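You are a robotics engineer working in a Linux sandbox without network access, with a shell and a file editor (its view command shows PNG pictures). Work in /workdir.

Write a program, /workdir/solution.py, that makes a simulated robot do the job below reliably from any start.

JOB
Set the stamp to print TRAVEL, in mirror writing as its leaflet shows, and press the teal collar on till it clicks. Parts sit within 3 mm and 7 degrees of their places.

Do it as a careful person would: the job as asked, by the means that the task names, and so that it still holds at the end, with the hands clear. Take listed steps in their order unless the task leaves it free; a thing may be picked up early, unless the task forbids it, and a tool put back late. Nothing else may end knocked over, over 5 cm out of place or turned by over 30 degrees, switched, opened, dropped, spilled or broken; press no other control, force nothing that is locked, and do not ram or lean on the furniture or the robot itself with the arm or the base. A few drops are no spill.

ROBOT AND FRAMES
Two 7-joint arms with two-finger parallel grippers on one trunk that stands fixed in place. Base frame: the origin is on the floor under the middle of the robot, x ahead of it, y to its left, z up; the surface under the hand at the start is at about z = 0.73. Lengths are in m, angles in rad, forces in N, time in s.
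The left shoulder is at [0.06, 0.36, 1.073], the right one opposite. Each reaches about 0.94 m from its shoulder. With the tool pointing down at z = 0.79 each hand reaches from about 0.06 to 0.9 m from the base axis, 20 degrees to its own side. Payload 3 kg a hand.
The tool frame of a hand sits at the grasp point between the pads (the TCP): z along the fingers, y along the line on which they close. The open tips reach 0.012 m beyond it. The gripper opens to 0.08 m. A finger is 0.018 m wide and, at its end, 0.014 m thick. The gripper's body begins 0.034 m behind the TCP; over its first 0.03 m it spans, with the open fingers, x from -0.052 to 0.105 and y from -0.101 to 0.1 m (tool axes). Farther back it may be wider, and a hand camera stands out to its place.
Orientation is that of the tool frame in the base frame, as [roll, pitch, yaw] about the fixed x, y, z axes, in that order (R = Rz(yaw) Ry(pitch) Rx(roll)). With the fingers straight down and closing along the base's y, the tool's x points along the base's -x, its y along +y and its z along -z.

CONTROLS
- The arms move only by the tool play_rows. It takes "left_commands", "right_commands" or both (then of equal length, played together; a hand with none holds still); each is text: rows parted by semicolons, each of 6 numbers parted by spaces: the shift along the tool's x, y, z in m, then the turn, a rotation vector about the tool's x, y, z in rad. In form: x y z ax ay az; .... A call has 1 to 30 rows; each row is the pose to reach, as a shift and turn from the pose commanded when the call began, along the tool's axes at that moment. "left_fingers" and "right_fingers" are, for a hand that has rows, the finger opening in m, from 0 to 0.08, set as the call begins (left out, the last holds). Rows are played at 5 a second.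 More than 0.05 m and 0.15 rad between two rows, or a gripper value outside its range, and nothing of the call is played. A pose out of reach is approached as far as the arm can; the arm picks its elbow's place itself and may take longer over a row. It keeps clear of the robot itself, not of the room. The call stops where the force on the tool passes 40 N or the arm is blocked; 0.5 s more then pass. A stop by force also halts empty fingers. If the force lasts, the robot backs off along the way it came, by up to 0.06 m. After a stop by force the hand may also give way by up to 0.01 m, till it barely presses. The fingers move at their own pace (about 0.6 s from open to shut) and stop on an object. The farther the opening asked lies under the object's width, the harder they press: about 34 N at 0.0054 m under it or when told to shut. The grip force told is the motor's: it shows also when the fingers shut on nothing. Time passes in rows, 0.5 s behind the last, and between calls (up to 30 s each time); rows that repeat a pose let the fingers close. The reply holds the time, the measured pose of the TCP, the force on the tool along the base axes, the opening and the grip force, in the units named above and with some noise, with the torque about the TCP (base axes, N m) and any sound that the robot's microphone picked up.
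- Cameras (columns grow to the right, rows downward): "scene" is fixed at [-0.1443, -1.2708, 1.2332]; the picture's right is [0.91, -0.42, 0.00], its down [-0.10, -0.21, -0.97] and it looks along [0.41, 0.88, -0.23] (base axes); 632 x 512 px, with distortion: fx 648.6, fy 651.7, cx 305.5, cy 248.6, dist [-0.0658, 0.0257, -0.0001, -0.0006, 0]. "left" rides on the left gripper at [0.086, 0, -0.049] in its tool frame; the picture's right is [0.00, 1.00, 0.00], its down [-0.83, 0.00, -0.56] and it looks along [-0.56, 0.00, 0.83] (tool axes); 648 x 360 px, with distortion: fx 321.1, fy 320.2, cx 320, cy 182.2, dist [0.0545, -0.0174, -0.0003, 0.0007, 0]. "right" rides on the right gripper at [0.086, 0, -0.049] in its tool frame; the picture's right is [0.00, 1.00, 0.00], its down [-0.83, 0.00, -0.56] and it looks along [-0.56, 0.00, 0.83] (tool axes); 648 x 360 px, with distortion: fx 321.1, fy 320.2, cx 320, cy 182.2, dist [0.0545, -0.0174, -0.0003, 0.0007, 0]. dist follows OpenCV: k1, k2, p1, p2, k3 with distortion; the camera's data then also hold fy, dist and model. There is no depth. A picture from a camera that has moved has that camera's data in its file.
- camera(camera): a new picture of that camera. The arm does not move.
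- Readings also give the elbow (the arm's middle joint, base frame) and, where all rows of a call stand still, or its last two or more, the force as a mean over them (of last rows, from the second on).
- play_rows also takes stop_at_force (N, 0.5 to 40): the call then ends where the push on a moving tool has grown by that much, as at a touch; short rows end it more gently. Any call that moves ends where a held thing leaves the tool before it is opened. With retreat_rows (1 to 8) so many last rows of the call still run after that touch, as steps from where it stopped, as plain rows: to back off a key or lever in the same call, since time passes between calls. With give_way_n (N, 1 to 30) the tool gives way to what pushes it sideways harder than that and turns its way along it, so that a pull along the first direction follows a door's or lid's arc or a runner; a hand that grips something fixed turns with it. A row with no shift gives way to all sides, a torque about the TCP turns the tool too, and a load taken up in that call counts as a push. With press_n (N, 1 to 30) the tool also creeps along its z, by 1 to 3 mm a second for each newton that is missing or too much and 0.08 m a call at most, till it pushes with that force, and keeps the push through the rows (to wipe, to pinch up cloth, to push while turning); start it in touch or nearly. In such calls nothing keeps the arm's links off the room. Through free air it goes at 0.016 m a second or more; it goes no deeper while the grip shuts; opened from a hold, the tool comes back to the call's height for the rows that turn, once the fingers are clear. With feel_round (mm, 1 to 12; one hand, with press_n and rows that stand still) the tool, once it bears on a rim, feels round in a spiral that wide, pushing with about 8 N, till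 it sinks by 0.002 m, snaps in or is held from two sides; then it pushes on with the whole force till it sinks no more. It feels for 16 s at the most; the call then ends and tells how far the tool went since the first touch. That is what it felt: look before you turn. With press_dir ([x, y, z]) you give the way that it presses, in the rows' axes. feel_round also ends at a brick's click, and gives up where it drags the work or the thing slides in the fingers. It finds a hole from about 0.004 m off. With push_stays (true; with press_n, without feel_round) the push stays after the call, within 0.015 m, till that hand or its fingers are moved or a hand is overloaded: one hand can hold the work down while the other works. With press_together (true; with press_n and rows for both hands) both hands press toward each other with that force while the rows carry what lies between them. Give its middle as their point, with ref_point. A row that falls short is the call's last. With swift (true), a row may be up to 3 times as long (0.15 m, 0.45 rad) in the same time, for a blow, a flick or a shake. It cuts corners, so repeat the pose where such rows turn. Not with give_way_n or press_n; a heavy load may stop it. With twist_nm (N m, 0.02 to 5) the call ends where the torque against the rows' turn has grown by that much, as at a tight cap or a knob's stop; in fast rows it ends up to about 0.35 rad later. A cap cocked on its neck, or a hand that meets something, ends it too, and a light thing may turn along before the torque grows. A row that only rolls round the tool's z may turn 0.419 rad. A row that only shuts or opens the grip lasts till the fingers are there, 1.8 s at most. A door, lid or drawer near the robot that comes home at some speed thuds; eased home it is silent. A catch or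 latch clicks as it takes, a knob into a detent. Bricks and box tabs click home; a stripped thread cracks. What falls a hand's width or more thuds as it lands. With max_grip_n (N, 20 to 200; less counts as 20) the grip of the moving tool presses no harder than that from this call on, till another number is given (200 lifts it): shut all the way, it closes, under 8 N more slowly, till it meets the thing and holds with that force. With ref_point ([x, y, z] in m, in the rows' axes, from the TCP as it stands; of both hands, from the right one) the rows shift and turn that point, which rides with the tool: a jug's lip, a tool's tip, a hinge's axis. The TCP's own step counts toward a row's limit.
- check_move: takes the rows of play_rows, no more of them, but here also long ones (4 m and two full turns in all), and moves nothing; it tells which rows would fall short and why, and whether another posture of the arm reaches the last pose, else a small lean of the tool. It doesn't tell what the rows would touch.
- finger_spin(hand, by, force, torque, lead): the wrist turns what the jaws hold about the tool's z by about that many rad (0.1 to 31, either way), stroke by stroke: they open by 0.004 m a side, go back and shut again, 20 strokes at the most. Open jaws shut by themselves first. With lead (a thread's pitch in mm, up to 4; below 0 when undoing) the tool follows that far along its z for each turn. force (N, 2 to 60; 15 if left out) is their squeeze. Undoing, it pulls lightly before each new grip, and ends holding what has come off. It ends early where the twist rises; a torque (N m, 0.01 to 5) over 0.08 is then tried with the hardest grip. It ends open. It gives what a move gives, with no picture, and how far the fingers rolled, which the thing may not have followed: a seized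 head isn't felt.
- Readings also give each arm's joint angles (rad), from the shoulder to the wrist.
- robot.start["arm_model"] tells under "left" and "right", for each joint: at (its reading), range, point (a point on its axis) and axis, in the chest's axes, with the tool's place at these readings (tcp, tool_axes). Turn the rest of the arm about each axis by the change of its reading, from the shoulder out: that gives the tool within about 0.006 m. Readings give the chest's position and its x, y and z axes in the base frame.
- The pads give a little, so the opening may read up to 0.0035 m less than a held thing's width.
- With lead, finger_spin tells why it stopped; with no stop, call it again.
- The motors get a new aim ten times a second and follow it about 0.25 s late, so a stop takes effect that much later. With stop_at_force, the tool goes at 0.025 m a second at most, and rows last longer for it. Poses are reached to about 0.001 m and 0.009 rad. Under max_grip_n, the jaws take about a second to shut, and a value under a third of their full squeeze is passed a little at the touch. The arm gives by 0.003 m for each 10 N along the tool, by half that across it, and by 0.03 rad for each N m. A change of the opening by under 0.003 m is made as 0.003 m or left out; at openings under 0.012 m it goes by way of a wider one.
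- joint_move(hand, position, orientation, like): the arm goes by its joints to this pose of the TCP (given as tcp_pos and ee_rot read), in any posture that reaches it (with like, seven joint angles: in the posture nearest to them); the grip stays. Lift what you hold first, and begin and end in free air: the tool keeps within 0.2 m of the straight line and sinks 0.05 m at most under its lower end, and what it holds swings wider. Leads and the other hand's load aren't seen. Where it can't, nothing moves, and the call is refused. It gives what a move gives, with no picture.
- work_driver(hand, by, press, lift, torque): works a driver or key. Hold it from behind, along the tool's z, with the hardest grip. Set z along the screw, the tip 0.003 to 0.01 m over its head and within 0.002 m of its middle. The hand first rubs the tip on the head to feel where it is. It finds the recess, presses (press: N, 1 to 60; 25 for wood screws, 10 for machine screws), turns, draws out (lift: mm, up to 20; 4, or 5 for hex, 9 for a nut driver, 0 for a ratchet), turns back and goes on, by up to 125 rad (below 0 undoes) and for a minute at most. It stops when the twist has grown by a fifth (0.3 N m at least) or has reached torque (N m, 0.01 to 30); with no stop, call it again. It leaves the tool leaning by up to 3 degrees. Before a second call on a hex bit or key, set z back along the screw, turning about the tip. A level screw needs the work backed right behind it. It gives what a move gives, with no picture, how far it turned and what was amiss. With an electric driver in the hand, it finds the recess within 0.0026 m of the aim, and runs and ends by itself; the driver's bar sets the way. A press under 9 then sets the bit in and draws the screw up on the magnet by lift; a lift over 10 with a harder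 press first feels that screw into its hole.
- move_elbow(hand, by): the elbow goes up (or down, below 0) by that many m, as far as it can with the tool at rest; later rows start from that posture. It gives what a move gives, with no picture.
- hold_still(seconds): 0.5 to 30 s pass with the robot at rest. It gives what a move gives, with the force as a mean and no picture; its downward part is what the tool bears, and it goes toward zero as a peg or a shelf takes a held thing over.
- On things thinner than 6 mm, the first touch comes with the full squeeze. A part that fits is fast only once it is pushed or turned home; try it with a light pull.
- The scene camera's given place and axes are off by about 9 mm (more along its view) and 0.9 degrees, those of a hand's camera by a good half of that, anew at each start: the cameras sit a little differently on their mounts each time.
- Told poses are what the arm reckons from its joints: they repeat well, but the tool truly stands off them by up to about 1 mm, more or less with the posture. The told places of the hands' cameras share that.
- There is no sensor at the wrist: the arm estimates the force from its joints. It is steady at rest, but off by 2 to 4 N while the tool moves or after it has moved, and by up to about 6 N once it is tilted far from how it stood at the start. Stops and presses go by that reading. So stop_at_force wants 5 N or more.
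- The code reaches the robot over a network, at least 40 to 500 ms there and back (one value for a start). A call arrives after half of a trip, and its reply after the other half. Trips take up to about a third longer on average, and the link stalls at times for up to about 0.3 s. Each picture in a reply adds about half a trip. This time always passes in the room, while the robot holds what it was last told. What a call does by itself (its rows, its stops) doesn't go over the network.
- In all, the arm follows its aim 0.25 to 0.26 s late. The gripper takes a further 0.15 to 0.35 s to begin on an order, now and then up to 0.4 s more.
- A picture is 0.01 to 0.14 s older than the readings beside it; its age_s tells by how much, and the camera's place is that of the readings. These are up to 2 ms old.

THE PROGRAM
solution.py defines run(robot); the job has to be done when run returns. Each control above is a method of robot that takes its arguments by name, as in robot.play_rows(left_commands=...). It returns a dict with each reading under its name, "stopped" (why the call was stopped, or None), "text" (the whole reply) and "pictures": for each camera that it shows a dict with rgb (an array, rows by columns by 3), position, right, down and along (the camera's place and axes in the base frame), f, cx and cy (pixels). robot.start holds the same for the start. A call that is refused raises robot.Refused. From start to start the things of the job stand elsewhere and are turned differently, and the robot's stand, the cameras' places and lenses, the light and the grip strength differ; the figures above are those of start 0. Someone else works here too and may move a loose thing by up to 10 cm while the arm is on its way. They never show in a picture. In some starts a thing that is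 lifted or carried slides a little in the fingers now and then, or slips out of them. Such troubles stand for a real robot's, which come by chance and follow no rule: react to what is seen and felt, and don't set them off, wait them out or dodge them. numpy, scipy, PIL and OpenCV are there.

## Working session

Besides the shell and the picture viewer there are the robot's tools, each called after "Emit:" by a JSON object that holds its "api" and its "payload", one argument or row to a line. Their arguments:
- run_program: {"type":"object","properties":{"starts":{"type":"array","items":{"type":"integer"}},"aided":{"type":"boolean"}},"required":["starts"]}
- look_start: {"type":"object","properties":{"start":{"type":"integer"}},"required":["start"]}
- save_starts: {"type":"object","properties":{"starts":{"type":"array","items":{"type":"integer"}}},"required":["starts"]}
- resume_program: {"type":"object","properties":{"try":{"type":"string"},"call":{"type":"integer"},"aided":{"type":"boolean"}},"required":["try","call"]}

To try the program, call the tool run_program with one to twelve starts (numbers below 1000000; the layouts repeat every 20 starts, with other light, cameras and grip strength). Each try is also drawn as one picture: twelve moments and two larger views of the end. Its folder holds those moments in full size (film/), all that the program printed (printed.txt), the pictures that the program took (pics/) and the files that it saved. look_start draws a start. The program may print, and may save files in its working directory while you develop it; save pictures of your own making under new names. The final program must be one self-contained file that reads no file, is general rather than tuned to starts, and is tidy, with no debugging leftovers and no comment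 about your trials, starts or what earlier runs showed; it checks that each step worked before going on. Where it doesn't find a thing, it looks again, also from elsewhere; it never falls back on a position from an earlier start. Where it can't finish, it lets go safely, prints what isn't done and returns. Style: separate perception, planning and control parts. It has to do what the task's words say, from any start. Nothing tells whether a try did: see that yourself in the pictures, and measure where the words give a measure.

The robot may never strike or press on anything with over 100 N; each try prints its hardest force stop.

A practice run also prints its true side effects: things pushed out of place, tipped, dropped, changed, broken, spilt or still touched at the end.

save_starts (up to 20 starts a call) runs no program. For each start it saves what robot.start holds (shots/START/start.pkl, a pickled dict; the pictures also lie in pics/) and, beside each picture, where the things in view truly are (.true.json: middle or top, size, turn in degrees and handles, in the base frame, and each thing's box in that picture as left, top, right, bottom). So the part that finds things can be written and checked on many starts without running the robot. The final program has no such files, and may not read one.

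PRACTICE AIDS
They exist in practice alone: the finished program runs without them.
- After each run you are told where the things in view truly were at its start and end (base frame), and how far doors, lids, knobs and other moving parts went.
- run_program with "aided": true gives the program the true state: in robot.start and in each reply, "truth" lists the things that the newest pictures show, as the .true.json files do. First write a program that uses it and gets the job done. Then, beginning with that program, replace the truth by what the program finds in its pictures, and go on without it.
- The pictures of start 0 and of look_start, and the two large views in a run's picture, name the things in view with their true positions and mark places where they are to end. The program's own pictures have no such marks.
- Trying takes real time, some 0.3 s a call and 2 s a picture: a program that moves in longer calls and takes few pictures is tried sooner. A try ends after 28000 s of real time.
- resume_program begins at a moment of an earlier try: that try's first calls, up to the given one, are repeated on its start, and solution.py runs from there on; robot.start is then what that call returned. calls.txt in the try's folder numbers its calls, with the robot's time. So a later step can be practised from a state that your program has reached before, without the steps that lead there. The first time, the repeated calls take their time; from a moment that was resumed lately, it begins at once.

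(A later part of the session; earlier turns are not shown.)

```bash
cd /workdir && cat src/d_find.py
```

```text
# ======================================================================
# Perception: finding the things
# ======================================================================

def level_grid(centre, half, cell, height):
    """A square grid of points on a level plane: rows along y, columns along x."""
    steps = np.arange(-half, half + 1) * cell
    x, y = np.meshgrid(centre[0] + steps, centre[1] + steps)
    return np.stack([x, y, np.full_like(x, height)], axis=-1)


def patches(mask, least):
    """The pixels (column, row) of each connected patch of a mask."""
    count, labels, stats, _ = cv2.connectedComponentsWithStats(mask.astype(np.uint8))
    return [np.argwhere(labels == label)[:, ::-1].astype(float)
            for label in range(1, count) if stats[label, cv2.CC_STAT_AREA] >= least]


def within_work_area(points):
    return (points[..., 0] > 0.15) & (points[..., 0] < 0.95) & (np.abs(points[..., 1]) < 0.62)


class Leaflet:
    """The leaning card. Its frame lies in the middle of its lower edge, with x pointing behind it."""

    def __init__(self, x, y, yaw):
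        self.pose = upright(x, y, TABLE_Z, yaw)

    @staticmethod
    def printed(places):
        """Places on the card's face (mm) in its frame."""
        right, up = np.asarray(places, float).T * MM
        return np.c_[up * math.sin(LEAFLET_LEAN), -right, up * math.cos(LEAFLET_LEAN)]

    def clearance(self, points):
        """How far points keep from the card and its stand; below zero they are inside."""
        x, y, z = np.moveaxis(carry(inverse(self.pose), points), -1, 0)
        before = z * math.sin(LEAFLET_LEAN) - x * math.cos(LEAFLET_LEAN)
        beside = np.abs(y) - LEAFLET_SIZE[0] * MM / 2
        above = z - LEAFLET_SIZE[1] * MM * math.cos(LEAFLET_LEAN)
        gaps = np.stack([before, beside, above])
        return np.linalg.norm(np.maximum(gaps, 0), axis=0) + np.minimum(gaps.max(0), 0)

    def hides(self, origin, points):
        along = np.linspace(0.5, 1, 6).reshape((-1,) + (1,) * points.ndim)
        return (self.clearance(origin + along * (points - origin)) < 3 * MM).any(0)


def find_leaflet(views):
    """The leaflet whose teal drawings best explain the pictures, or None."""
    probes, signs, middles = [], [], []
    for corners in LEAFLET_DRAWINGS:
        points, directions = along_outline(corners, 0, 8.0)
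        inward = np.c_[directions[:, 1], -directions[:, 0]]
        probes += [points[:, :2] + 3 * inward, points[:, :2] - 5 * inward]
        signs += [np.ones(len(points)), -np.ones(len(points))]
        middles.append(np.mean(corners, axis=0))
    probes, signs = Leaflet.printed(np.concatenate(probes)), np.concatenate(signs)
    masks = [cv2.GaussianBlur((view.tealness > 0.25).astype(np.float32), (0, 0), 1.5) for view in views]

    def misfit(place):
        points, total = carry(upright(place[0], place[1], TABLE_Z, place[2]), probes), 0.0
        for view, mask in zip(views, masks):
            pixels = view.project(points)
            shown = view.within(pixels)
            total += np.sum(((sample(mask, pixels[None])[0] - 0.5) * signs)[shown])
        return -total

    guesses = []
    for view, mask in zip(views, masks):
        for pixels, middle in itertools.product(patches(mask > 0.5, 250), Leaflet.printed(middles)):
            point = view.on_level((pixels.min(0) + pixels.max(0)) / 2, TABLE_Z + middle[2])[0]
            for yaw in np.arange(-36, 37, 12) * DEG:
                guesses.append((*(point - carry(turn((0, 0, yaw)), middle))[:2], yaw))
    results = [minimize(misfit, guess, method="Nelder-Mead",
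                        options={"initial_simplex": np.vstack([guess, guess + np.diag([0.01, 0.01, 0.08])]),
                                 "xatol": 5e-4, "fatol": 0.5})
               for guess in np.array(sorted(guesses, key=misfit)[:6])]
    best = min(results, key=lambda result: result.fun, default=None)
    return Leaflet(*best.x) if best is not None and best.fun < -40 else None


LETTER_CELL, LETTER_HALF = 0.6, 22
LETTER_YAWS = np.arange(72) * 5 * DEG
LETTER_LEVEL = (BODY_HEIGHT + BLOCK_HEIGHT) / 2 * MM


def letter_templates():
    """Each letter at each yaw, drawn about its centroid; and those centroids in the blocks' frames."""
    grid = level_grid((0, 0), LETTER_HALF, LETTER_CELL, 0)
    templates, centroids = [], {}
    for letter, shape in BLOCKS.items():
        centroid = np.r_[np.argwhere(shape.glyph).mean(0)[::-1] * GLYPH_CELL - GLYPH_SPAN, 0]
        centroids[letter] = centroid * MM
        smooth = cv2.GaussianBlur(shape.glyph.astype(np.float32), (0, 0), 2.5)
        for yaw in LETTER_YAWS:
            cells = (carry(upright(*centroid, -yaw), grid)[..., :2] + GLYPH_SPAN) / GLYPH_CELL
            templates.append(sample(smooth, cells))
    return np.concatenate(templates), centroids


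TEMPLATES, CENTROIDS = letter_templates()


class Spot:
    """A patch of red in a view that may be the letter of a block standing on `floor`."""

    def __init__(self, view, pixels, floor):
        self.view, self.floor = view, floor
        self.pixel = view.project(view.on_level(pixels, floor + LETTER_LEVEL).mean(0))

    @property
    def point(self):
        return self.view.on_level(self.pixel, self.floor + LETTER_LEVEL)[0]

    @property
    def footprint(self):
        """What a step to the right and one down by a pixel cover on the letter (mm)."""
        points = self.view.on_level(self.pixel + np.array([(0, 0), (1, 0), (0, 1)]), self.floor + LETTER_LEVEL)
        return (points[1:, :2] - points[0, :2]) / MM

    @property
    def sharpness(self):
        """Pixels to a square millimetre of the letter."""
        return 1 / abs(np.linalg.det(self.footprint))

    @property
    def ring(self):
        return self.point + np.c_[circle(0, 10.5 * MM), np.zeros(24)]

    def in_sight(self, view, leaflet, screens):
        return view.shows(self.ring, screens).all() and not (leaflet and leaflet.hides(view.origin, self.point))

    def scores(self):
        """How well each letter (rows) fits at each yaw (columns), from -1 to 1."""
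        grid = level_grid(self.point, LETTER_HALF + 8, LETTER_CELL * MM, self.floor + LETTER_LEVEL)
        colours = sample(self.view.colours, self.view.project(grid))
        red = (colours @ np.float32([1, -2, 1])) / (colours.sum(2) + 30) ** 0.3
        red = np.maximum(red / np.percentile(red, 99), -0.1).astype(np.float32)
        cells = level_grid((0, 0), LETTER_HALF + 8, 1, 0)[..., :2]
        ink = np.maximum(red - 0.25, 1e-9) * (np.linalg.norm(cells, axis=-1) < LETTER_HALF)
        centre = np.average(cells.reshape(-1, 2), axis=0, weights=ink.ravel()) + LETTER_HALF + 8
        seen = np.array([sample(red, level_grid(centre + shift, LETTER_HALF, 1, 0)[..., :2]).ravel()
                         for shift in itertools.product((-0.8, 0, 0.8), repeat=2)])
        steps = level_grid((0, 0), 6, LETTER_CELL, 0)[..., :2] @ np.linalg.inv(self.footprint)
        blur = np.exp(-0.5 * np.sum(steps ** 2, axis=-1) / 1.1 ** 2)
        drawn = cv2.filter2D(TEMPLATES, -1, blur).reshape(-1, seen.shape[1])
        scores = unit(drawn - drawn.mean(1, keepdims=True)) @ unit(seen - seen.mean(1, keepdims=True)).T
        return scores.max(1).reshape(len(BLOCKS), len(LETTER_YAWS))


def find_spots(view, leaflet, screens=(), floor=TABLE_Z):
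    """The letters that a view shows whole, other than those of the bodies in `screens`."""
    spots = []
    for pixels in patches(view.redness > 0.22, 12):
        columns, rows = pixels.astype(int).T
        points = view.on_level(pixels, floor + LETTER_LEVEL)
        width = np.ptp(points[:, :2], axis=0) / MM
        if view.redness[rows, columns].max() < 0.33 or not 9 < width.max() < 28:
            continue
        spot = Spot(view, pixels, floor)
        if (within_work_area(spot.point) and 40 < len(pixels) / spot.sharpness < 320
                and spot.in_sight(view, leaflet, screens)
                and np.percentile(sample(view.woodiness, view.project(spot.ring)[None]), 80) > 0.3
                and spot.scores.max() > 0.88):
            spots.append(spot)
    return spots


def group_spots(spots, reach):
    """Spots gathered by the block that they show, the sharpest first."""
    groups = []
    for spot in sorted(spots, key=lambda spot: -spot.sharpness):
        near = [group for group in groups if np.linalg.norm(group[0].point - spot.point) < reach]
        if near:
            near[0].append(spot)
        else:
            groups.append([spot])
    return groups


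def align_eyes(spots):
    """Correct the eyes so that the spots of each block fall together."""
    groups = [group for group in group_spots(spots, 0.028) if len(group) > 1]
    eyes = list(dict.fromkeys(spot.view.eye for spot in spots))

    def misses(values):
        for eye, twist in zip(eyes, values.reshape(-1, 6)):
            eye.correction = from_twist(twist * MOUNT_PLAY)
        found = [values * 0.5]
        for group in groups:
            points = np.array([spot.point for spot in group])
            middle = np.average(points, axis=0, weights=[spot.sharpness for spot in group])
            found += [spot.view.project(middle) - spot.pixel for spot in group]
        return np.concatenate(found)

    if groups:
        misses(least_squares(misses, np.zeros(6 * len(eyes)), loss="soft_l1", f_scale=0.7, diff_step=1e-4).x)


class Sighting:
    """One block standing on the table, as the spots of several views show it."""

    def __init__(self, spots):
        """The spots come sharpest first. It is `trusted` where views from two places agree on it."""
        self.spots = spots[:3]
        self.scores = np.average([spot.scores for spot in self.spots], axis=0,
                                 weights=[spot.sharpness ** 2 for spot in self.spots])
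        self.letter = list(BLOCKS)[self.scores.max(1).argmax()]
        self.certain = spots[0].sharpness > 2 and self.lead(self.letter) > 0.01
        self.trusted = self.scores.max() > 0.93 and any(
            np.linalg.norm(spot.point - spots[0].point) < 5 * MM
            and np.linalg.norm(spot.view.origin - spots[0].view.origin) > 0.05 for spot in spots)

    def lead(self, letter):
        """By how much that letter fits better than any other."""
        best, index = self.scores.max(1), list(BLOCKS).index(letter)
        return best[index] - np.delete(best, index).max()

    def block(self, letter):
        """The block, supposing that it bears that letter."""
        spot, yaw = self.spots[0], LETTER_YAWS[self.scores[list(BLOCKS).index(letter)].argmax()]
        return Body(letter, BLOCKS[letter], upright(*spot.point[:2], spot.floor, yaw) @ pose(-CENTROIDS[letter]))


FRAME_CELL = 1.5 * MM


def frame_candidates(view, kind, leaflet):
    """Likely poses of the holder or the collar in a view, as (score, pose), by the edges of its top."""
    outer, inner = (HOLDER_SIZE, POCKET_SIZE) if kind is HOLDER else (COLLAR_SIZE, WINDOW_SIZE)
    height = TABLE_Z + outer[2] * MM
    half = int(min(0.3, 1.3 * (view.origin[2] - height) + 0.03) / FRAME_CELL)
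    grid = level_grid(view.on_level(view.centre, height)[0], half, FRAME_CELL, height)
    pixels = view.project(grid)
    usable = view.shows(grid) & within_work_area(grid)
    if leaflet:
        usable &= ~leaflet.hides(view.origin, grid)
    teal = (sample(view.tealness, pixels) > 0.25).astype(np.float32)
    near_teal = cv2.dilate(teal, np.ones((5, 5), np.uint8)) > 0
    usable &= near_teal if kind is COLLAR else ~near_teal
    if usable.sum() < 300:
        return []
    shade = cv2.GaussianBlur(sample(np.log(view.colours[..., 0] + 15), pixels), (0, 0), 0.6)
    slope_y, slope_x = (part * usable for part in np.gradient(shade))
    sizes = np.array([outer[:2], inner[:2]]) * MM / FRAME_CELL / 2
    best, best_yaw = np.zeros(shade.shape, np.float32), np.zeros(shade.shape)
    for yaw in np.arange(0, 180, 3) * DEG:
        axes = turn((0, 0, yaw))[:2, :2].T
        slopes = [np.abs(slope_x * x + slope_y * y).astype(np.float32) for x, y in axes]
        score = 1.0
        for across, along in ((0, 1), (1, 0)):
            edges = cv2.dilate(np.clip((slopes[across] - 2 * slopes[along]) / 0.03, 0, 1), np.ones((2, 2), np.uint8))
            stencil = np.zeros((103, 103), np.float32)
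            for size, side in itertools.product(sizes, (-1, 1)):
                ends = [51.5 + side * size[across] * axes[across] + end * size[along] * axes[along] for end in (-1, 1)]
                cv2.line(stencil, *(tuple(np.round(end).astype(int).tolist()) for end in ends), 1.0)
            score = score * np.maximum(cv2.filter2D(edges, -1, stencil / stencil.sum(), borderType=cv2.BORDER_CONSTANT), 0)
        best_yaw[score > best] = yaw
        best = np.maximum(best, score)
    peaks = np.argwhere((best == cv2.dilate(best, np.ones((7, 7), np.uint8))) & (best > 0.06))
    found = [(float(best[row, column]), upright(*grid[row, column, :2], TABLE_Z, best_yaw[row, column]))
             for row, column in peaks]
    return sorted(found, key=lambda candidate: -candidate[0])[:3]


def colour_masks(view, material):
    """How plainly (0 to 1) each pixel has the colour of a wooden or a teal part, and how plainly it is red."""
    if material == TEAL:
        return np.clip((view.tealness - 0.15) / 0.2, 0, 1), np.zeros_like(view.redness)
    red = np.clip((view.redness - 0.12) / 0.2, 0, 1)
    return np.maximum(np.clip((view.woodiness - np.median(view.woodiness) - 0.2) / 0.2, 0, 1), red), red


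def has_colour(met, material):
    return (met == material) | (met == RED) & (material == WOOD)


def find_lumps(shape, centre, reach, views, known, leaflet):
    """The middles of lumps near a place that have the shape's colour and are no known body, the nearest first."""
    cell = 5 * MM
    grid = np.stack([level_grid(centre, int(reach / cell), cell, TABLE_Z + height * MM) for height in range(4, 53, 8)])
    votes = np.zeros(grid.shape[:-1])
    for view in views:
        shown = view.within(view.project(grid)) & within_work_area(grid)
        points = grid[shown]
        distance, met = view.cast(unit(points - view.origin), known)
        clear = distance > np.linalg.norm(points - view.origin, axis=1)
        mask = colour_masks(view, shape.material)[0]
        columns, rows = np.round(view.project(points)).astype(int).T
        votes[shown] += clear * np.where(mask[rows, columns] > 0.3, ~has_colour(met, shape.material), -1.5)
    solid = (votes >= 1.5) & (leaflet.clearance(grid) > 8 * MM)
    labels, count = ndimage.label(ndimage.binary_dilation(solid, iterations=1 if shape.material == WOOD else 4))
    lumps = [grid[solid & (labels == label)] for label in range(1, count + 1)]
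    lumps = [lump for lump in lumps if len(lump) > 12 and np.ptp(lump, axis=0).max() < 3 * shape.radius]
    return sorted((lump.mean(0) for lump in lumps), key=lambda middle: np.linalg.norm(middle[:2] - centre[:2]))


class Silhouette:
    """The colours that one view shows round a place, and how far the known bodies fail to explain them."""

    def __init__(self, view, shape, middle, known):
        self.origin, self.shape = view.origin, shape
        cell = view.focal[0] * (shape.radius + 6 * MM) / np.linalg.norm(middle - self.origin) / 18
        pixels = level_grid(view.project(middle), 18, cell, 0)[..., :2].reshape(-1, 2)
        pixels = pixels[view.within(pixels)]
        self.rays = view.rays(pixels)
        self.screens, met = view.cast(self.rays, known)
        self.coloured, self.red = (sample(mask, pixels[None])[0] for mask in colour_masks(view, shape.material))
        self.unexplained = self._mismatch(met) * (met != FINGER)

    def _mismatch(self, met):
        return np.abs(has_colour(met, self.shape.material) - self.coloured) + np.abs((met == RED) - self.red)

    def gain(self, place):
        """By how many rays the shape at that pose explains the colours better, and how many rays meet it."""
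        distance, met = self.shape.cast(carry(inverse(place), self.origin), self.rays @ place[:3, :3])
        first = distance < self.screens
        return np.array([(self.unexplained - self._mismatch(met))[first].sum(), first.sum()])


def find_stray(name, middle, views, known):
    """The part lying anyhow round a place, or None if it doesn't explain the colours there."""
    shape = SHAPES[name]
    views = [view for view in views if view.within(view.project(middle))]
    silhouettes = [Silhouette(view, shape, middle, known) for view in views]

    def posed(attitude, twist=np.zeros(6)):
        return pose(middle) @ from_twist(twist) @ attitude @ pose(-shape.middle)

    def misfit(place):
        sunk = max(0.0, -Body(name, shape, place).lowest - MM) / MM
        return 10 * sunk ** 2 - sum(silhouette.gain(place)[0] for silhouette in silhouettes)

    attitudes = []
    for up in itertools.product((-1, 0, 1), repeat=3):
        if 0 < np.abs(up).sum() < 3:
            rest = pose(rotation=Rotation.align_vectors([(0, 0, 1)], [up])[0].as_matrix())
            attitudes.append(min((turn((0, 0, yaw * DEG)) @ rest for yaw in range(0, 360, 15)),
                                 key=lambda attitude: misfit(posed(attitude))))
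    options = {"initial_simplex": np.vstack([np.zeros(6), np.diag([4 * MM] * 3 + [0.2] * 3)]), "maxfev": 160}
    found = []
    for attitude in sorted(attitudes, key=lambda attitude: misfit(posed(attitude)))[:9]:
        twist = minimize(lambda twist: misfit(posed(attitude, twist)), np.zeros(6), method="Nelder-Mead", options=options).x
        found.append(Body(name, shape, posed(attitude, twist), ANYHOW))
        fit(found[-1:], views, known)
    best = min(found, key=lambda body: misfit(body.pose))
    gain, rays = sum((silhouette.gain(best.pose) for silhouette in silhouettes), np.zeros(2))
    return best if gain > 0.45 * max(rays, 150) else None
```

```bash
cd /workdir && cat src/e_scene.py
```

```text
# ======================================================================
# Perception: what is known of the table
# ======================================================================

class Scene:
    """The things of the job as last seen.

    `seated` names the parts that are in the holder; `strays` holds those that neither are nor stand on the table.
    `table` outlines the area where the things stood at first, which is thus known to be table.
    """

    def __init__(self):
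        self.leaflet = self.holder = self.collar = self.table = None
        self.spots, self.sightings, self.seated, self.strays = [], [], [], {}

    def inside(self, point):
        """How far a point lies within the known table; below zero, outside it."""
        return cv2.pointPolygonTest(self.table, (float(point[0]), float(point[1])), True)

    def seated_parts(self, holder=None):
        holder = holder or self.holder
        return [Body(name, SHAPES[name], holder.pose @ SEATS[name], NEARLY_KNOWN) for name in self.seated]

    def things(self, without=None, doubtful=True):
        """All known bodies but one, with or without the blocks that only one view has shown."""
        name = without and without.name
        bodies = [sighting.block(sighting.letter) for sighting in self.sightings if doubtful or sighting.trusted]
        if name in BLOCKS:
            bodies = [body for body in bodies if np.linalg.norm(body.middle - without.middle) > 12 * MM]
        bodies += [body for body in (self.holder, self.collar, *self.strays.values()) if body and body.name != name]
        return bodies + (self.seated_parts() if name != "holder" else [])

    def loose(self, name, doubtful=True):
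        """The likeliest place of a part that stands on the table, or None."""
        if name == "collar":
            return self.collar
        possible = [sighting for sighting in self.sightings if sighting.letter == name and sighting.trusted]
        if doubtful:
            possible += [sighting for sighting in self.sightings if (sighting.letter == name or not sighting.certain)
                         and self.inside(sighting.spots[0].point) > -0.15]
        best = max(possible, key=lambda sighting: sighting.lead(name), default=None)
        return best.block(name) if best and best.lead(name) > -0.05 else None

    def _keep(self, spots):
        self.spots = spots
        self.sightings = [Sighting(group) for group in group_spots(spots, 10 * MM)]

    def _screens(self, held=None):
        """The bodies whose letters are not those of blocks on the table."""
        return self.seated_parts() + list(self.strays.values()) + ([held] if held else [])

    def forget(self, body):
        if body.name in self.strays:
            del self.strays[body.name]
        elif body.name in BLOCKS:
            self._keep([spot for spot in self.spots if np.linalg.norm(spot.point - body.middle) > 20 * MM])
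        elif body.name == "collar":
            self.collar = None

    def take_survey(self, views):
        """Start afresh from views of the whole table. The first survey also corrects the eyes."""
        first, self.strays = self.table is None, {}
        self.leaflet = find_leaflet(views) or self.leaflet
        if first:
            align_eyes([spot for view in views for spot in find_spots(view, self.leaflet)])
            self.leaflet = find_leaflet(views)
        self.search("holder", views)
        self.collar = None if "collar" in self.seated else self._find_frame("collar", views)
        self._keep([spot for view in views for spot in find_spots(view, self.leaflet, self._screens())])
        places = [body.pose[:2, 3] for body in self.things(doubtful=False)]
        if first and len(places) > 4 and self.holder and self.leaflet:
            self.table = cv2.convexHull(np.float32(places))

    def note(self, view, held=None):
        """Take in the blocks that a view shows, and drop those that it shows to be gone."""
        screens = self._screens(held)
        fresh = find_spots(view, self.leaflet, screens)

        def stale(spot):
            seen_again = any(np.linalg.norm(spot.point - other.point) < 4 * MM for other in fresh)
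            return (not seen_again and np.linalg.norm(spot.point - view.origin) < 0.3
                    and spot.in_sight(view, self.leaflet, screens))

        self._keep([spot for spot in self.spots if not stale(spot)] + fresh)

    def measure(self, body, view, held=None):
        """The body where a close view shows it, if that is where it was thought to be; otherwise None."""
        found = body.moved(levelled(body.pose, TABLE_Z), ON_TABLE if body.name in BLOCKS else NEARLY_KNOWN)
        others = self.things(without=body) + ([held] if held else [])
        parts = self.seated_parts(body) if body.name == "holder" else []
        agreement = sum(fit([found, *parts], [view], others), Agreement())
        if agreement.merit < 0.38 or agreement.count < 80 or apart(found.pose, body.pose) > 5 * MM:
            return None
        found.pose = levelled(found.pose, found.pose[2, 3])
        if body.name not in BLOCKS:
            setattr(self, body.name, found)
        return found

    def search(self, name, views, held=None):
        """Find a thing anew that stands on the table, from views that have been noted."""
        if name in BLOCKS:
            return self.loose(name, doubtful=False)
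        found = self._find_frame(name, views, held)
        if found:
            setattr(self, name, found)
        return found

    def _find_frame(self, name, views, held=None):
        shape, candidates = SHAPES[name], []
        for _, place in sorted((candidate for view in views for candidate in frame_candidates(view, shape, self.leaflet)),
                               key=lambda candidate: -candidate[0]):
            if all(apart(place, other) > 4 * MM or abs(wrap(yaw_of(place) - yaw_of(other), math.pi)) > 0.07
                   for other in candidates):
                candidates.append(place)
        filled = shape is HOLDER and self.seated
        others = list(self.strays.values()) + ([held] if held else [])
        best, best_merit = None, 0.38
        for place, flip in itertools.product(candidates[:6], (0, math.pi) if filled else (0,)):
            body = Body(name, shape, place @ turn((0, 0, flip)))
            shown = [view.shows(body.outline).mean() / np.linalg.norm(view.origin - body.middle) for view in views]
            nearest = [views[index] for index in np.argsort(shown)[::-1][:3]]
            agreement, = fit([body], nearest, others)
            if filled:
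                agreement = sum(fit([body, *self.seated_parts(body)], nearest, others), Agreement())
            if agreement.merit > best_merit and agreement.count > 200:
                best, best_merit = body.moved(levelled(body.pose, TABLE_Z)), agreement.merit
        return best

    def lumps(self, name, views, centre, reach):
        """Places within reach of a centre where a part may lie that doesn't stand on the table."""
        found = find_lumps(SHAPES[name], centre, reach, views, self.things(doubtful=False), self.leaflet)
        return [middle for middle in found if self.inside(middle) > -0.25]

    def search_stray(self, name, near, views):
        """Find how a part lies that close views show near a place."""
        for middle in self.lumps(name, views, near, SHAPES[name].radius + 0.025)[:1]:
            stray = find_stray(name, middle, views, self.things(doubtful=False))
            if stray:
                self.strays[name] = stray
                self._keep([spot for sighting in self.sightings for spot in sighting.spots
                            if sighting.trusted or np.linalg.norm(spot.point - stray.middle) > 0.06])
        return self.strays.get(name)

    def misplaced(self, views):
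        """The names of the seated parts that the views show not to sit as they should."""
        parts = [part.moved(part.pose, SEATED) for part in self.seated_parts()]
        wrong = []
        for part, agreement in zip(parts, fit(parts, views, [self.holder], reaches=(2.5, 1.5, 0.8, 0.6))):
            offset = to_twist(inverse(self.holder.pose @ SEATS[part.name]) @ part.pose)
            share = agreement.letter if part.name in BLOCKS else agreement.share
            if share < 0.6 or np.abs(offset[:3]).max() > 2 * MM:
                wrong.append(part.name)
        return wrong

    def unseat(self, name):
        """Count a part, and those that were set after it, as strays; returns that part."""
        index = self.seated.index(name)
        parts, self.seated = self.seated_parts()[index:], self.seated[:index]
        self.strays.update((part.name, part) for part in parts)
        return parts[0]


def measure_held(held, view, others):
    """The held body where a view shows it, or None if it isn't seen near the expected pose."""
    found = held.moved(held.pose, IN_HAND)
    agreement, = fit([found], [view], others, reaches=(4, 3, 1.5, 0.8, 0.6))
    return found if agreement.share > 0.5 else None
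```

```bash
cd /workdir && cat src/f_plan.py src/g_arm.py
```

```text
# ======================================================================
# Planning
# ======================================================================

DOWN = np.diag([-1.0, 1.0, -1.0, 1.0])
TRAVEL_Z = TABLE_Z + 0.075
HOVER, APPROACH = 0.07, 0.035
LEAFLET_MARGIN, THING_MARGIN = 7 * MM, 2 * MM
FINGER_WIDTH, FINGERTIP = 18.0, 12 * MM


def tool_pose(x, y, z, heading, lean=0.0):
    """The tool pointing down, with its camera looking toward `heading`; a lean above zero lowers the camera."""
    return upright(x, y, z, heading) @ DOWN @ turn((0, -lean, 0))


def heading_of(tool):
    return math.atan2(-tool[0, 1], tool[1, 1])


def lean_of(tool):
    return math.asin(-tool[2, 0])


@functools.lru_cache(maxsize=64)
def hand_shape(opening):
    """The hand with its camera and wrist, in the tool's frame."""
    gap = opening / MM / 2
    boxes = [(-24, 24, -101, 101, -104, -32), (-53, -24, -16, 16, -77, -40), (24, 108, -13, 13, -92, -44),
             (-44, 44, -90, 90, -150, -104), (-62, 62, -62, 62, -280, -150)]
    for side in (-1, 1):
        boxes += [(-9, 9, *sorted((side * gap, side * (gap + 15))), -5, 12),
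                  (-11, 11, *sorted((side * (gap + 4), side * (gap + 27))), -32, -5)]
    return Shape(FINGER, boxes, spacing=8.0)


class Reach:
    """Where one arm can hold its tool."""

    NEAR, EASY, FAR, TWIST, WRIST = 0.3, 0.38, 0.76, 2.68, 0.207

    def __init__(self, side):
        self.side = side
        self.shoulder = np.array([0.06, 0.36 * side])

    def bearing(self, point):
        x, y = point[:2] - self.shoulder
        return math.atan2(y, x)

    def _easy_heading(self, tool):
        return self.bearing(tool[:3, 3]) - self.side * math.pi / 4

    def heading(self, tool):
        """The tool's heading, counted so that the wrist never passes its stop between two of them."""
        return self._easy_heading(tool) + wrap(heading_of(tool) - self._easy_heading(tool))

    def strain(self, tool):
        """Near 0 at ease, over 1 beyond the arm's limits."""
        radius = np.linalg.norm(carry(tool, (0, 0, -self.WRIST))[:2] - self.shoulder)
        twist = abs(self.heading(tool) - self._easy_heading(tool))
        return max(radius / self.FAR, self.NEAR / radius, twist / self.TWIST) ** 4

    def posture(self, tool):
        """The joint angles that put the tool there with the elbow straight up."""
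        upper, fore, crook = 0.327, 0.393, 0.255
        bearing = self.bearing(tool[:3, 3])
        out, up = np.linalg.norm(tool[:2, 3] - self.shoulder) - 0.088, tool[2, 3] + self.WRIST - 1.073
        span = math.hypot(out, up)
        shoulder = math.atan2(out, up) - math.acos((upper ** 2 + span ** 2 - fore ** 2) / (2 * upper * span)) - crook
        elbow = math.pi + 0.467 - math.acos((upper ** 2 + fore ** 2 - span ** 2) / (2 * upper * fore))
        return [-self.side * bearing, shoulder, 0.0, elbow, 0.0, math.pi - shoulder - elbow,
                self.side * (self.heading(tool) - bearing)]

    def sweep(self, start, goal, step=0.04):
        """Poses along the way, starting and ending slowly. It is straight, but for keeping off the shoulder."""
        ends = (start, goal)
        headings = [self.heading(tool) for tool in ends]
        tilts = [to_twist(inverse(tool_pose(0, 0, 0, heading)) @ tool)[3:] for heading, tool in zip(headings, ends)]
        angle = abs(headings[1] - headings[0]) + np.linalg.norm(tilts[1] - tilts[0])
        count = int(math.ceil(math.pi / 2 * max(np.linalg.norm(goal[:3, 3] - start[:3, 3]) / step, angle / 0.14)))
        least = min(self.EASY, *(np.linalg.norm(tool[:2, 3] - self.shoulder) for tool in ends))
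        poses = []
        for share in (1 - np.cos(np.linspace(0, math.pi, count + 1)[1:])) / 2:
            place, heading, tilt = (first + share * (last - first) for first, last in
                                    ([tool[:3, 3] for tool in ends], headings, tilts))
            outward = place[:2] - self.shoulder
            place[:2] += unit(outward) * max(0.0, least - np.linalg.norm(outward))
            poses.append(tool_pose(*place, heading) @ turn(tilt))
        return poses


class Grasp:
    """The tool's pose in a body's frame, the opening to come with, and the width that the fingers should find."""

    def __init__(self, tool, opening, widths, cost=0.0):
        self.tool, self.opening, self.widths, self.cost = tool, opening, widths, cost


BLOCK_GRIP_Z, COLLAR_GRIP_Z = 24 * MM, 13.5 * MM


def setting_grasps(name):
    """Grasps with which a part can go into the holder. On a block the fingers keep clear of its neighbour."""
    if name == "collar":
        return [Grasp(tool_pose(0, 0, COLLAR_GRIP_Z, heading), 0.06, (0.041, 0.048)) for heading in (0, math.pi)]
    shift = (max(0.0, FINGER_WIDTH - BLOCK_WIDTH[name]) / 2 + 0.8) * MM
    return [Grasp(tool_pose(-shift, 0, BLOCK_GRIP_Z, heading), 0.034, (0.019, 0.0235)) for heading in (0, math.pi)]


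def shifting_grasps(name):
    """Grasps with which a thing can be moved to a better place, the likelier to hold first."""
    if name in BLOCKS:
        grasps = [Grasp(tool_pose(0, 0, BLOCK_GRIP_Z, degrees * DEG, lean * DEG), 0.036, (0.012, 0.03),
                        abs(wrap(degrees, 90)) / 15 + lean / 5)
                  for degrees in range(0, 360, 15) for lean in (0, 12, 24)]
    else:
        outer, inner, bottom = (HOLDER_SIZE, POCKET_SIZE, POCKET_FLOOR) if name == "holder" else (COLLAR_SIZE, WINDOW_SIZE, 0)
        height, end = bottom * MM + COLLAR_GRIP_Z, (outer[0] + inner[0]) * MM / 4
        grasps = [Grasp(tool_pose(0, 0, height, heading), 0.062, (0.041, 0.05)) for heading in (0, math.pi)]
        grasps += [Grasp(tool_pose(x, 0, height, heading), 0.028, (0.013, 0.02), 1.0)
                   for x in (-end, end) for heading in (-math.pi / 2, math.pi / 2)]
    return sorted(grasps, key=lambda grasp: grasp.cost)


LEANS = np.array([-46, -35, -22, -10, 0, 10, 18, 26]) * DEG
PAD = np.array([(x, 0, z) for x in (-7, 0, 7) for z in (-2, 2, 6, 10)]) * MM


def handles(name):
    """Where the fingers can close on a part that lies anyhow: a middle, the part's axis and its widths there (mm)."""
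    if name in BLOCKS:
        return [((0, 0, 14), 0, BLOCK_WIDTH[name], BLOCK_WIDTH[name]), ((0, 0, 19), 1, BODY_DEPTH, FOOT_DEPTH),
                ((0, 0, 14), 2, BODY_HEIGHT, BLOCK_HEIGHT)]
    bar = (COLLAR_SIZE[0] - WINDOW_SIZE[0]) / 2
    return ([((x, 0, 4), 1, COLLAR_SIZE[1], COLLAR_SIZE[1]) for x in (0, -35, 35)]
            + [((x, 0, 4), 0, bar, bar) for x in (-PIN_X, PIN_X)])


def stray_grasps(body):
    """Grasps of a part that lies anyhow, each with the part as the fingers will have squared it."""
    for (middle, axis, least, most), way, skew in itertools.product(handles(body.name), (1, -1), (0, -15, 15, -30, 30)):
        middle, closing = carry(body.pose, np.multiply(middle, MM)), way * body.pose[:3, axis]
        heading = math.atan2(-closing[0], closing[1]) + skew * DEG
        squaring = np.cross(closing, tool_pose(0, 0, 0, heading)[:3, 1])
        askew = math.hypot(math.atan2(closing[2], math.hypot(*closing[:2])), skew * DEG)
        if askew > 38 * DEG:
            continue
        squared = body.moved(pose(middle) @ turn(unit(squaring) * askew) @ pose(-middle) @ body.pose)
        widths = np.array([least - 3, most + 2 + 20 * askew]) * MM
        for lean, rise in itertools.product(LEANS, range(0, 17, 2)):
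            tool = tool_pose(*middle + (0, 0, rise * MM), heading, lean) @ pose((0, 0, -4 * MM))
            covered = np.mean(squared.gaps(carry(tool, PAD + (0, (least / 2 - 1) * MM, 0))) == 0)
            if covered > 0.2:
                yield squared, Grasp(inverse(squared.pose) @ tool, round(widths[1] + 11 * MM, 3), widths,
                                     2 * (1 - covered) + 60 * askew ** 2 + abs(lean) / 2)


def turnings(body, grasp):
    """Leans with which a grasped part can be put down, each with a cost that counts the turns still needed.

    The hand can't lean through a whole quarter turn, so the part may be let go on an edge and rock into place.
    """
    lean, up = lean_of(body.pose @ grasp.tool), grasp.tool[2, :3]
    across = abs(up[1]) > 0.9
    reference = grasp.tool[0, :3] if across else up
    steady = 21 * DEG if abs(grasp.tool[1, 1]) > 0.9 else 32 * DEG
    for quarters in (0, 1, -1, 2):
        wanted = wrap(math.atan2(-reference[0], -reference[2]) + quarters * math.pi / 2)
        possible = float(np.clip(wanted, LEANS[0], LEANS[-1]))
        needed = 1.5 if across else abs(quarters) if body.name in BLOCKS else quarters % 2 * 3
        if abs(wanted - possible) < steady:
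            yield possible, 10 * needed + 4 * abs(wanted - possible) + abs(possible - lean) / 2


class Planner:
    """Chooses arms, grasps, places and ways. An arm is known here by its Reach."""

    def __init__(self, scene, reaches):
        self.scene, self.reaches = scene, reaches

    def leaflet_room(self, tool, opening, load=None):
        """How far the hand, and points that ride with it, keep from the leaflet."""
        points = hand_shape(opening).points if load is None else np.concatenate([hand_shape(opening).points, load])
        return float(self.scene.leaflet.clearance(carry(tool, points)).min()) if self.scene.leaflet else 1.0

    def can_be(self, reach, tool, opening, things=(), margin=THING_MARGIN):
        hand = Body("hand", hand_shape(opening), tool)
        if reach.strain(tool) > 1 or hand.lowest < MM or self.leaflet_room(tool, opening) < LEAFLET_MARGIN:
            return False
        return all(hand.distance(thing.outline) > margin for thing in things if apart(thing.pose, tool) < 0.25)

    def can_grasp(self, reach, body, grasp, things):
        tool = body.pose @ grasp.tool
        return self.can_be(reach, tool, grasp.opening, things) and self.can_be(reach, raised(tool, HOVER), grasp.opening)

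    def route(self, reach, start, goal, opening, load=None):
        """Poses that lead up, across and down, round the leaflet if need be; None if there is no way."""
        height = max(start[2, 3], goal[2, 3], TRAVEL_Z)
        ends = [raised(tool, height - tool[2, 3]) for tool in (start, goal)]
        needed = min(LEAFLET_MARGIN, *(self.leaflet_room(tool, opening, load) - MM for tool in ends))
        for backoff in (None, 0.03, 0.06, 0.09, 0.12):
            detour = [] if backoff is None else [self._before_leaflet(tool, backoff) for tool in ends]
            corners = [start, ends[0], *detour, ends[1], goal]
            legs = [reach.sweep(first, second, 0.04 if load is None else 0.025) for first, second in zip(corners, corners[1:])]
            if all(self.leaflet_room(tool, opening, load) >= needed for leg in legs[1:-1] for tool in leg):
                return [tool for leg in legs for tool in leg]
        return None

    def _before_leaflet(self, tool, distance):
        card = self.scene.leaflet.pose
        excess = max(0.0, carry(inverse(card), tool[:3, 3])[0] + distance)
        return pose(-excess * card[:3, 0]) @ tool

    def can_seat(self, reach, name, grasp, holder):
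        tool = holder.pose @ SEATS[name] @ grasp.tool
        return self.can_be(reach, tool, grasp.opening) and self.staging(reach, name, grasp, holder) is not None

    def staging(self, reach, name, grasp, holder):
        """Where the tool pauses with a part, so that its camera sees the part and the holder's near end."""
        over = tool_pose(*holder.pose[:2, 3], TRAVEL_Z, heading_of(holder.pose @ grasp.tool))
        options = [over @ pose((0.015, side, 0)) for side in ((-0.065, 0.065) if name == "collar" else (0,))]
        options = [tool for tool in options if self.can_be(reach, tool, grasp.opening)]
        return min(options, key=reach.strain, default=None)

    def workable(self, holder):
        """Whether every part still missing can be put into the holder where it stands."""
        return all(any(self.can_seat(reach, name, grasp, holder) for reach in self.reaches for grasp in setting_grasps(name))
                   for name in SEATS if name not in self.scene.seated)

    def setting(self, part, favourite, things=None):
        """The arm and the grasp that take a part straight into the holder, or None."""
        things = self.scene.things(without=part) if things is None else things
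        holder, options = self.scene.holder, []
        for reach, grasp in itertools.product(self.reaches, setting_grasps(part.name)):
            if self.can_grasp(reach, part, grasp, things) and self.can_seat(reach, part.name, grasp, holder):
                cost = 0.5 * reach.strain(part.pose @ grasp.tool) + reach.strain(holder.pose @ SEATS[part.name] @ grasp.tool)
                options.append((cost + 0.5 * (reach is not favourite), reach, grasp))
        return min(options, key=lambda option: option[0])[1:] if options else None

    def shifting(self, body, favourite):
        """The arm, the grasp and the new pose that bring a thing to where it can be worked with, or None."""
        things = self.scene.things(without=body)
        options = [(reach, grasp) for grasp in shifting_grasps(body.name)
                   for reach in sorted(self.reaches, key=lambda reach: reach is not favourite)
                   if self.can_grasp(reach, body, grasp, things)]
        for reach, grasp in options[:6]:
            place = self.better_place(reach, body, grasp, things)
            if place is not None:
                return reach, grasp, place
        return None

    def better_place(self, reach, body, grasp, things, sliding=None):
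        """A free pose nearby from which the job can go on. Blocks are carried there, the others slid."""
        sliding = body.name not in BLOCKS if sliding is None else sliding
        for place in self._free_places(body, things):
            there = body.moved(place)
            if (self.can_grasp(reach, there, grasp, things) and self._serves(there, reach, things)
                    and not (sliding and self._blocked(reach, body, grasp, place, things))):
                return place
        return None

    def _free_spots(self, body, outlines):
        """Points of the table that no outline comes near, each with its distance from a body and the room round it."""
        for spot in level_grid(body.pose[:2, 3], 36, 0.015, TABLE_Z).reshape(-1, 3):
            if self.scene.inside(spot) > 5 * MM:
                room = np.linalg.norm(outlines[:, :2] - spot[:2], axis=1).min()
                if room > 0.036:
                    yield spot, np.linalg.norm(spot[:2] - body.pose[:2, 3]), room

    def _free_places(self, body, things):
        """Poses on the table that keep clear of other things, the nearest first."""
        outlines = np.concatenate([thing.outline for thing in things])
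        block = body.name in BLOCKS
        options = []
        for spot, distance, room in self._free_spots(body, outlines):
            cost = distance + block * 5 * max(0.0, 0.06 - room)
            options += [(cost + abs(angle) * (0.0003 if block else 0.001), spot, angle)
                        for angle in ((0, -45, 45, -90, 90, 180) if block else (0, -20, 20, -45, 45))]
        for _, spot, angle in sorted(options, key=lambda option: option[0]):
            there = body.moved(upright(*spot, yaw_of(body.pose) + angle * DEG))
            if there.distance(outlines) > 8 * MM:
                yield there.pose

    def _serves(self, body, reach, things):
        """Whether the job can go on with a thing at that pose, and also if it ends up a little off."""
        near = [body.moved(pose((0.012, 0, 0)) @ body.pose @ turn((0, 0, angle))) for angle in (-0.12, 0.12)]
        if body.name == "holder":
            return all(self.workable(other) for other in near)
        return all(self.setting(other, reach, things) for other in near)

    def _blocked(self, reach, body, grasp, place, things):
        outlines = np.concatenate([thing.outline for thing in things])
        for tool in reach.sweep(body.pose @ grasp.tool, place @ grasp.tool, 0.015):
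            passing = body.moved(tool @ inverse(grasp.tool))
            if (not self.can_be(reach, tool, grasp.opening, things) or passing.distance(outlines) < 4 * MM
                    or self.scene.leaflet.clearance(passing.outline).min() < 0):
                return True
        return False

    def righting(self, stray, favourite):
        """How to bring a stray part a step nearer to standing on the table: arm, squared part, grasp and new pose."""
        things = self.scene.things(without=stray)
        options = [(grasp.cost + cost + reach.strain(body.pose @ grasp.tool) + (reach is not favourite), reach, body, grasp, lean)
                   for body, grasp in stray_grasps(stray) for lean, cost in turnings(body, grasp) for reach in self.reaches]
        possible = ((reach, body, grasp, lean) for _, reach, body, grasp, lean in sorted(options, key=lambda option: option[0])
                    if self._can_retrieve(reach, body.pose @ grasp.tool, grasp.opening, [stray, *things]))
        for reach, body, grasp, lean in itertools.islice(possible, 8):
            place = self.clearing(reach, body, grasp, lean, things)
            if place is not None:
                return reach, body, grasp, place
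        return None

    def _can_retrieve(self, reach, tool, opening, things, margin=MM):
        """Whether the hand can come along its fingers to that pose. It leans far only toward or from the shoulder."""
        askew = abs(wrap(heading_of(tool) - reach.bearing(tool[:3, 3]), math.pi))
        if abs(lean_of(tool)) > 25 * DEG and askew > 50 * DEG:
            return False
        return all(self.can_be(reach, tool @ pose((0, 0, -back)), opening, things, margin) for back in (0, 0.015, APPROACH))

    def clearing(self, reach, body, grasp, lean, things):
        """A free pose on the table for a part that is held with that lean, or None."""
        there = body.moved(tool_pose(0, 0, 0, 0, lean) @ inverse(grasp.tool))
        there.pose = pose((*-there.middle[:2], -there.lowest)) @ there.pose
        if Body("hand", hand_shape(grasp.opening), there.pose @ grasp.tool).lowest < MM:
            return None
        outlines = np.concatenate([thing.outline for thing in things])
        spots = sorted(self._free_spots(body, outlines), key=lambda option: option[1] + 5 * max(0.0, 0.07 - option[2]))
        for (spot, _, _), swing in itertools.product(spots, (0, -30, 30, 180, 150, 210, -60, 60, -90, 90, -120, 120)):
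            placed = body.moved(upright(*spot[:2], 0, reach.bearing(spot) + swing * DEG) @ there.pose)
            if (self._can_retrieve(reach, placed.pose @ grasp.tool, grasp.opening, things, 4 * MM)
                    and placed.distance(outlines) > 12 * MM and self._can_go_on(reach, placed, things)):
                return placed.pose
        return None

    def _can_go_on(self, reach, body, things):
        """Whether a part put down like that stands upright, or leaves room for a hand that leans over its letter."""
        if body.name not in BLOCKS or body.pose[2, 2] > 0.7:
            return True
        x, y = body.pose[:2, 2 if body.pose[2, 2] > -0.7 else 1]
        frame = upright(*body.middle[:2], TABLE_Z + 0.017, math.atan2(y, x))
        return any(all(self._can_retrieve(reach, frame @ tool_pose(0.012 * off, 0, 0, heading + 0.15 * off, lean),
                                          0.04, things, 5 * MM) for off in (-1, 1))
                   for heading, lean in ((0, LEANS[0]), (math.pi, LEANS[-1])))

    def nearer_arm(self, point, favourite):
        """The arm that looks at a point with ease."""
        return min(self.reaches, key=lambda reach: reach.strain(tool_pose(*point, reach.bearing(point)))
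                   + 0.5 * (reach is not favourite))

    def views_round(self, reach, place, heights, back):
        """Poses that look at a place from as many of its four sides as the arm can."""
        poses = []
        for quarter, height in zip(range(4), itertools.cycle(heights)):
            options = [tool_pose(*place[:2, 3], TABLE_Z + height + rise, yaw_of(place) + quarter * math.pi / 2 + swing)
                       @ pose((back, 0, 0)) for rise in (0, 0.04, 0.08) for swing in (0, -0.5, 0.5)]
            poses += [tool for tool in options if self.can_be(reach, tool, 0.08)][:1]
        return sorted(poses, key=reach.heading)


# ======================================================================
# Control: one arm
# ======================================================================

class Setback(Exception):
    """A step did not work out, and is to be taken up anew. `lost` is a body that has to be looked for first."""

    def __init__(self, message, lost=None):
        super().__init__(message)
        self.lost = lost


class Arm:
    """Moves one arm. `aim` is the commanded pose, `pose` the measured one, `held` a body in the tool's frame."""

    def __init__(self, robot, hand):
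        self.robot, self.hand = robot, hand
        self.reach, self.eye = Reach(1 if hand == "left" else -1), Eye()
        self.calibrated = self.clicked = False
        self.held = self.grasp = self.taken_from = None
        self._note(robot.start)
        self.aim = self.pose

    def _note(self, reply):
        rotation = Rotation.from_euler("xyz", reply[self.hand + "_ee_rot"]).as_matrix()
        self.pose = pose(reply[self.hand + "_tcp_pos"], rotation)
        self.opening = float(reply[self.hand + "_grip_width"])
        self.force = np.array(reply[self.hand + "_ft_force"], float)
        self.swung = abs(reply[self.hand + "_joint angles"][2]) > 0.9
        self.clicked |= re.search(r"heard.*(click|snap)", reply.get("text", "")) is not None

    @property
    def carried(self):
        """The held body in the base frame, or None."""
        return self.held and self.held.moved(self.pose @ self.held.pose)

    @property
    def still_holds(self):
        return self.held is not None and self.opening > self.grasp.widths[0] - 2 * MM

    def play(self, poses, fingers=None, **options):
        """Go through poses; False if the robot stopped on the way."""
        for first in range(0, len(poses), 30):
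            rows = poses[first:first + 30]
            text = ";".join(" ".join("%.5f" % value for value in to_twist(inverse(self.aim) @ row)) for row in rows)
            order = {self.hand + "_commands": text, **options}
            if fingers is not None:
                order[self.hand + "_fingers"] = fingers
            reply = self.robot.play_rows(**order)
            self._note(reply)
            self.aim = self.pose if reply["stopped"] else rows[-1]
            if reply["stopped"]:
                return False
        return True

    def follow(self, poses, fingers=None):
        """Go through poses in free air."""
        arrived = self.play(poses or [self.aim], fingers)
        if self.held and not self.still_holds:
            raise Setback("the %s slipped out of the fingers" % self.held.name)
        if not arrived or np.linalg.norm(self.pose[:3, 3] - self.aim[:3, 3]) > 0.01:
            raise Setback("the %s arm did not get where it was sent" % self.hand)

    def move(self, target, step=0.04):
        self.follow(self.reach.sweep(self.aim, target, step))

    def feel(self, shift, step, force=7.0):
        """Shift the tool in even steps; False if something that pushed back with that force kept it short of the end."""
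        goal = pose(shift) @ self.aim
        count = max(1, int(math.ceil(np.linalg.norm(shift) / step)))
        rows = [pose(np.multiply(shift, row / count)) @ self.aim for row in range(1, count + 1)]
        return self.play(rows, stop_at_force=force) or np.linalg.norm((goal - self.pose)[:3, 3]) < 1.2 * MM

    def lower_to(self, height, step, force=7.0):
        return self.feel((0, 0, height - self.pose[2, 3]), step, force)

    def settle(self, target, distance=0.3 * MM, angle=0.005):
        """Nudge the aim till the joints, which stick a little, have put the tool at the target."""
        for attempt in range(12):
            error = to_twist(inverse(self.pose) @ target)
            slack = 1 + attempt / 12
            if np.linalg.norm(error[:2]) < distance * slack and abs(error[5]) < angle * slack and abs(error[2]) < 0.8 * MM:
                return
            limit = np.array([2 * MM] * 3 + [0.02] * 3)
            self.play([self.aim @ from_twist(np.clip(0.6 * error, -limit, limit))])

    def shut(self, body, grasp):
        """Close on a body; False if the fingers don't find its width."""
        self.play([self.aim], fingers=0.0)
        if not grasp.widths[0] < self.opening < grasp.widths[1]:
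            return False
        nominal = inverse(grasp.tool)
        along = carry(inverse(self.pose), body.pose[:3, 3]) - nominal[:3, 3]
        self.held, self.grasp, self.taken_from = body.moved(pose((along[0], 0, along[2])) @ nominal), grasp, body.pose
        return True

    def release(self, opening):
        self.held = None
        self.play([self.aim], fingers=opening)

    def rise(self, height=TRAVEL_Z):
        if self.aim[2, 3] < height:
            self.move(raised(self.aim, height - self.aim[2, 3]), 0.025)

    def swing_to(self, target):
        """Go by the joints, well above the table. This brings the elbow, which wanders otherwise, back up."""
        reply = self.robot.joint_move(hand=self.hand, position=target[:3, 3].tolist(), like=self.reach.posture(target),
                                      orientation=Rotation.from_matrix(target[:3, :3]).as_euler("xyz").tolist())
        self._note(reply)
        self.aim = self.pose if reply["stopped"] else target
        if reply["stopped"]:
            raise Setback("the %s arm did not get where it was sent" % self.hand)

    def look(self):
        picture = self.robot.camera(camera=self.hand)["pictures"][self.hand]
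        return View(picture, self.eye, self.pose, round(self.opening, 3))
```

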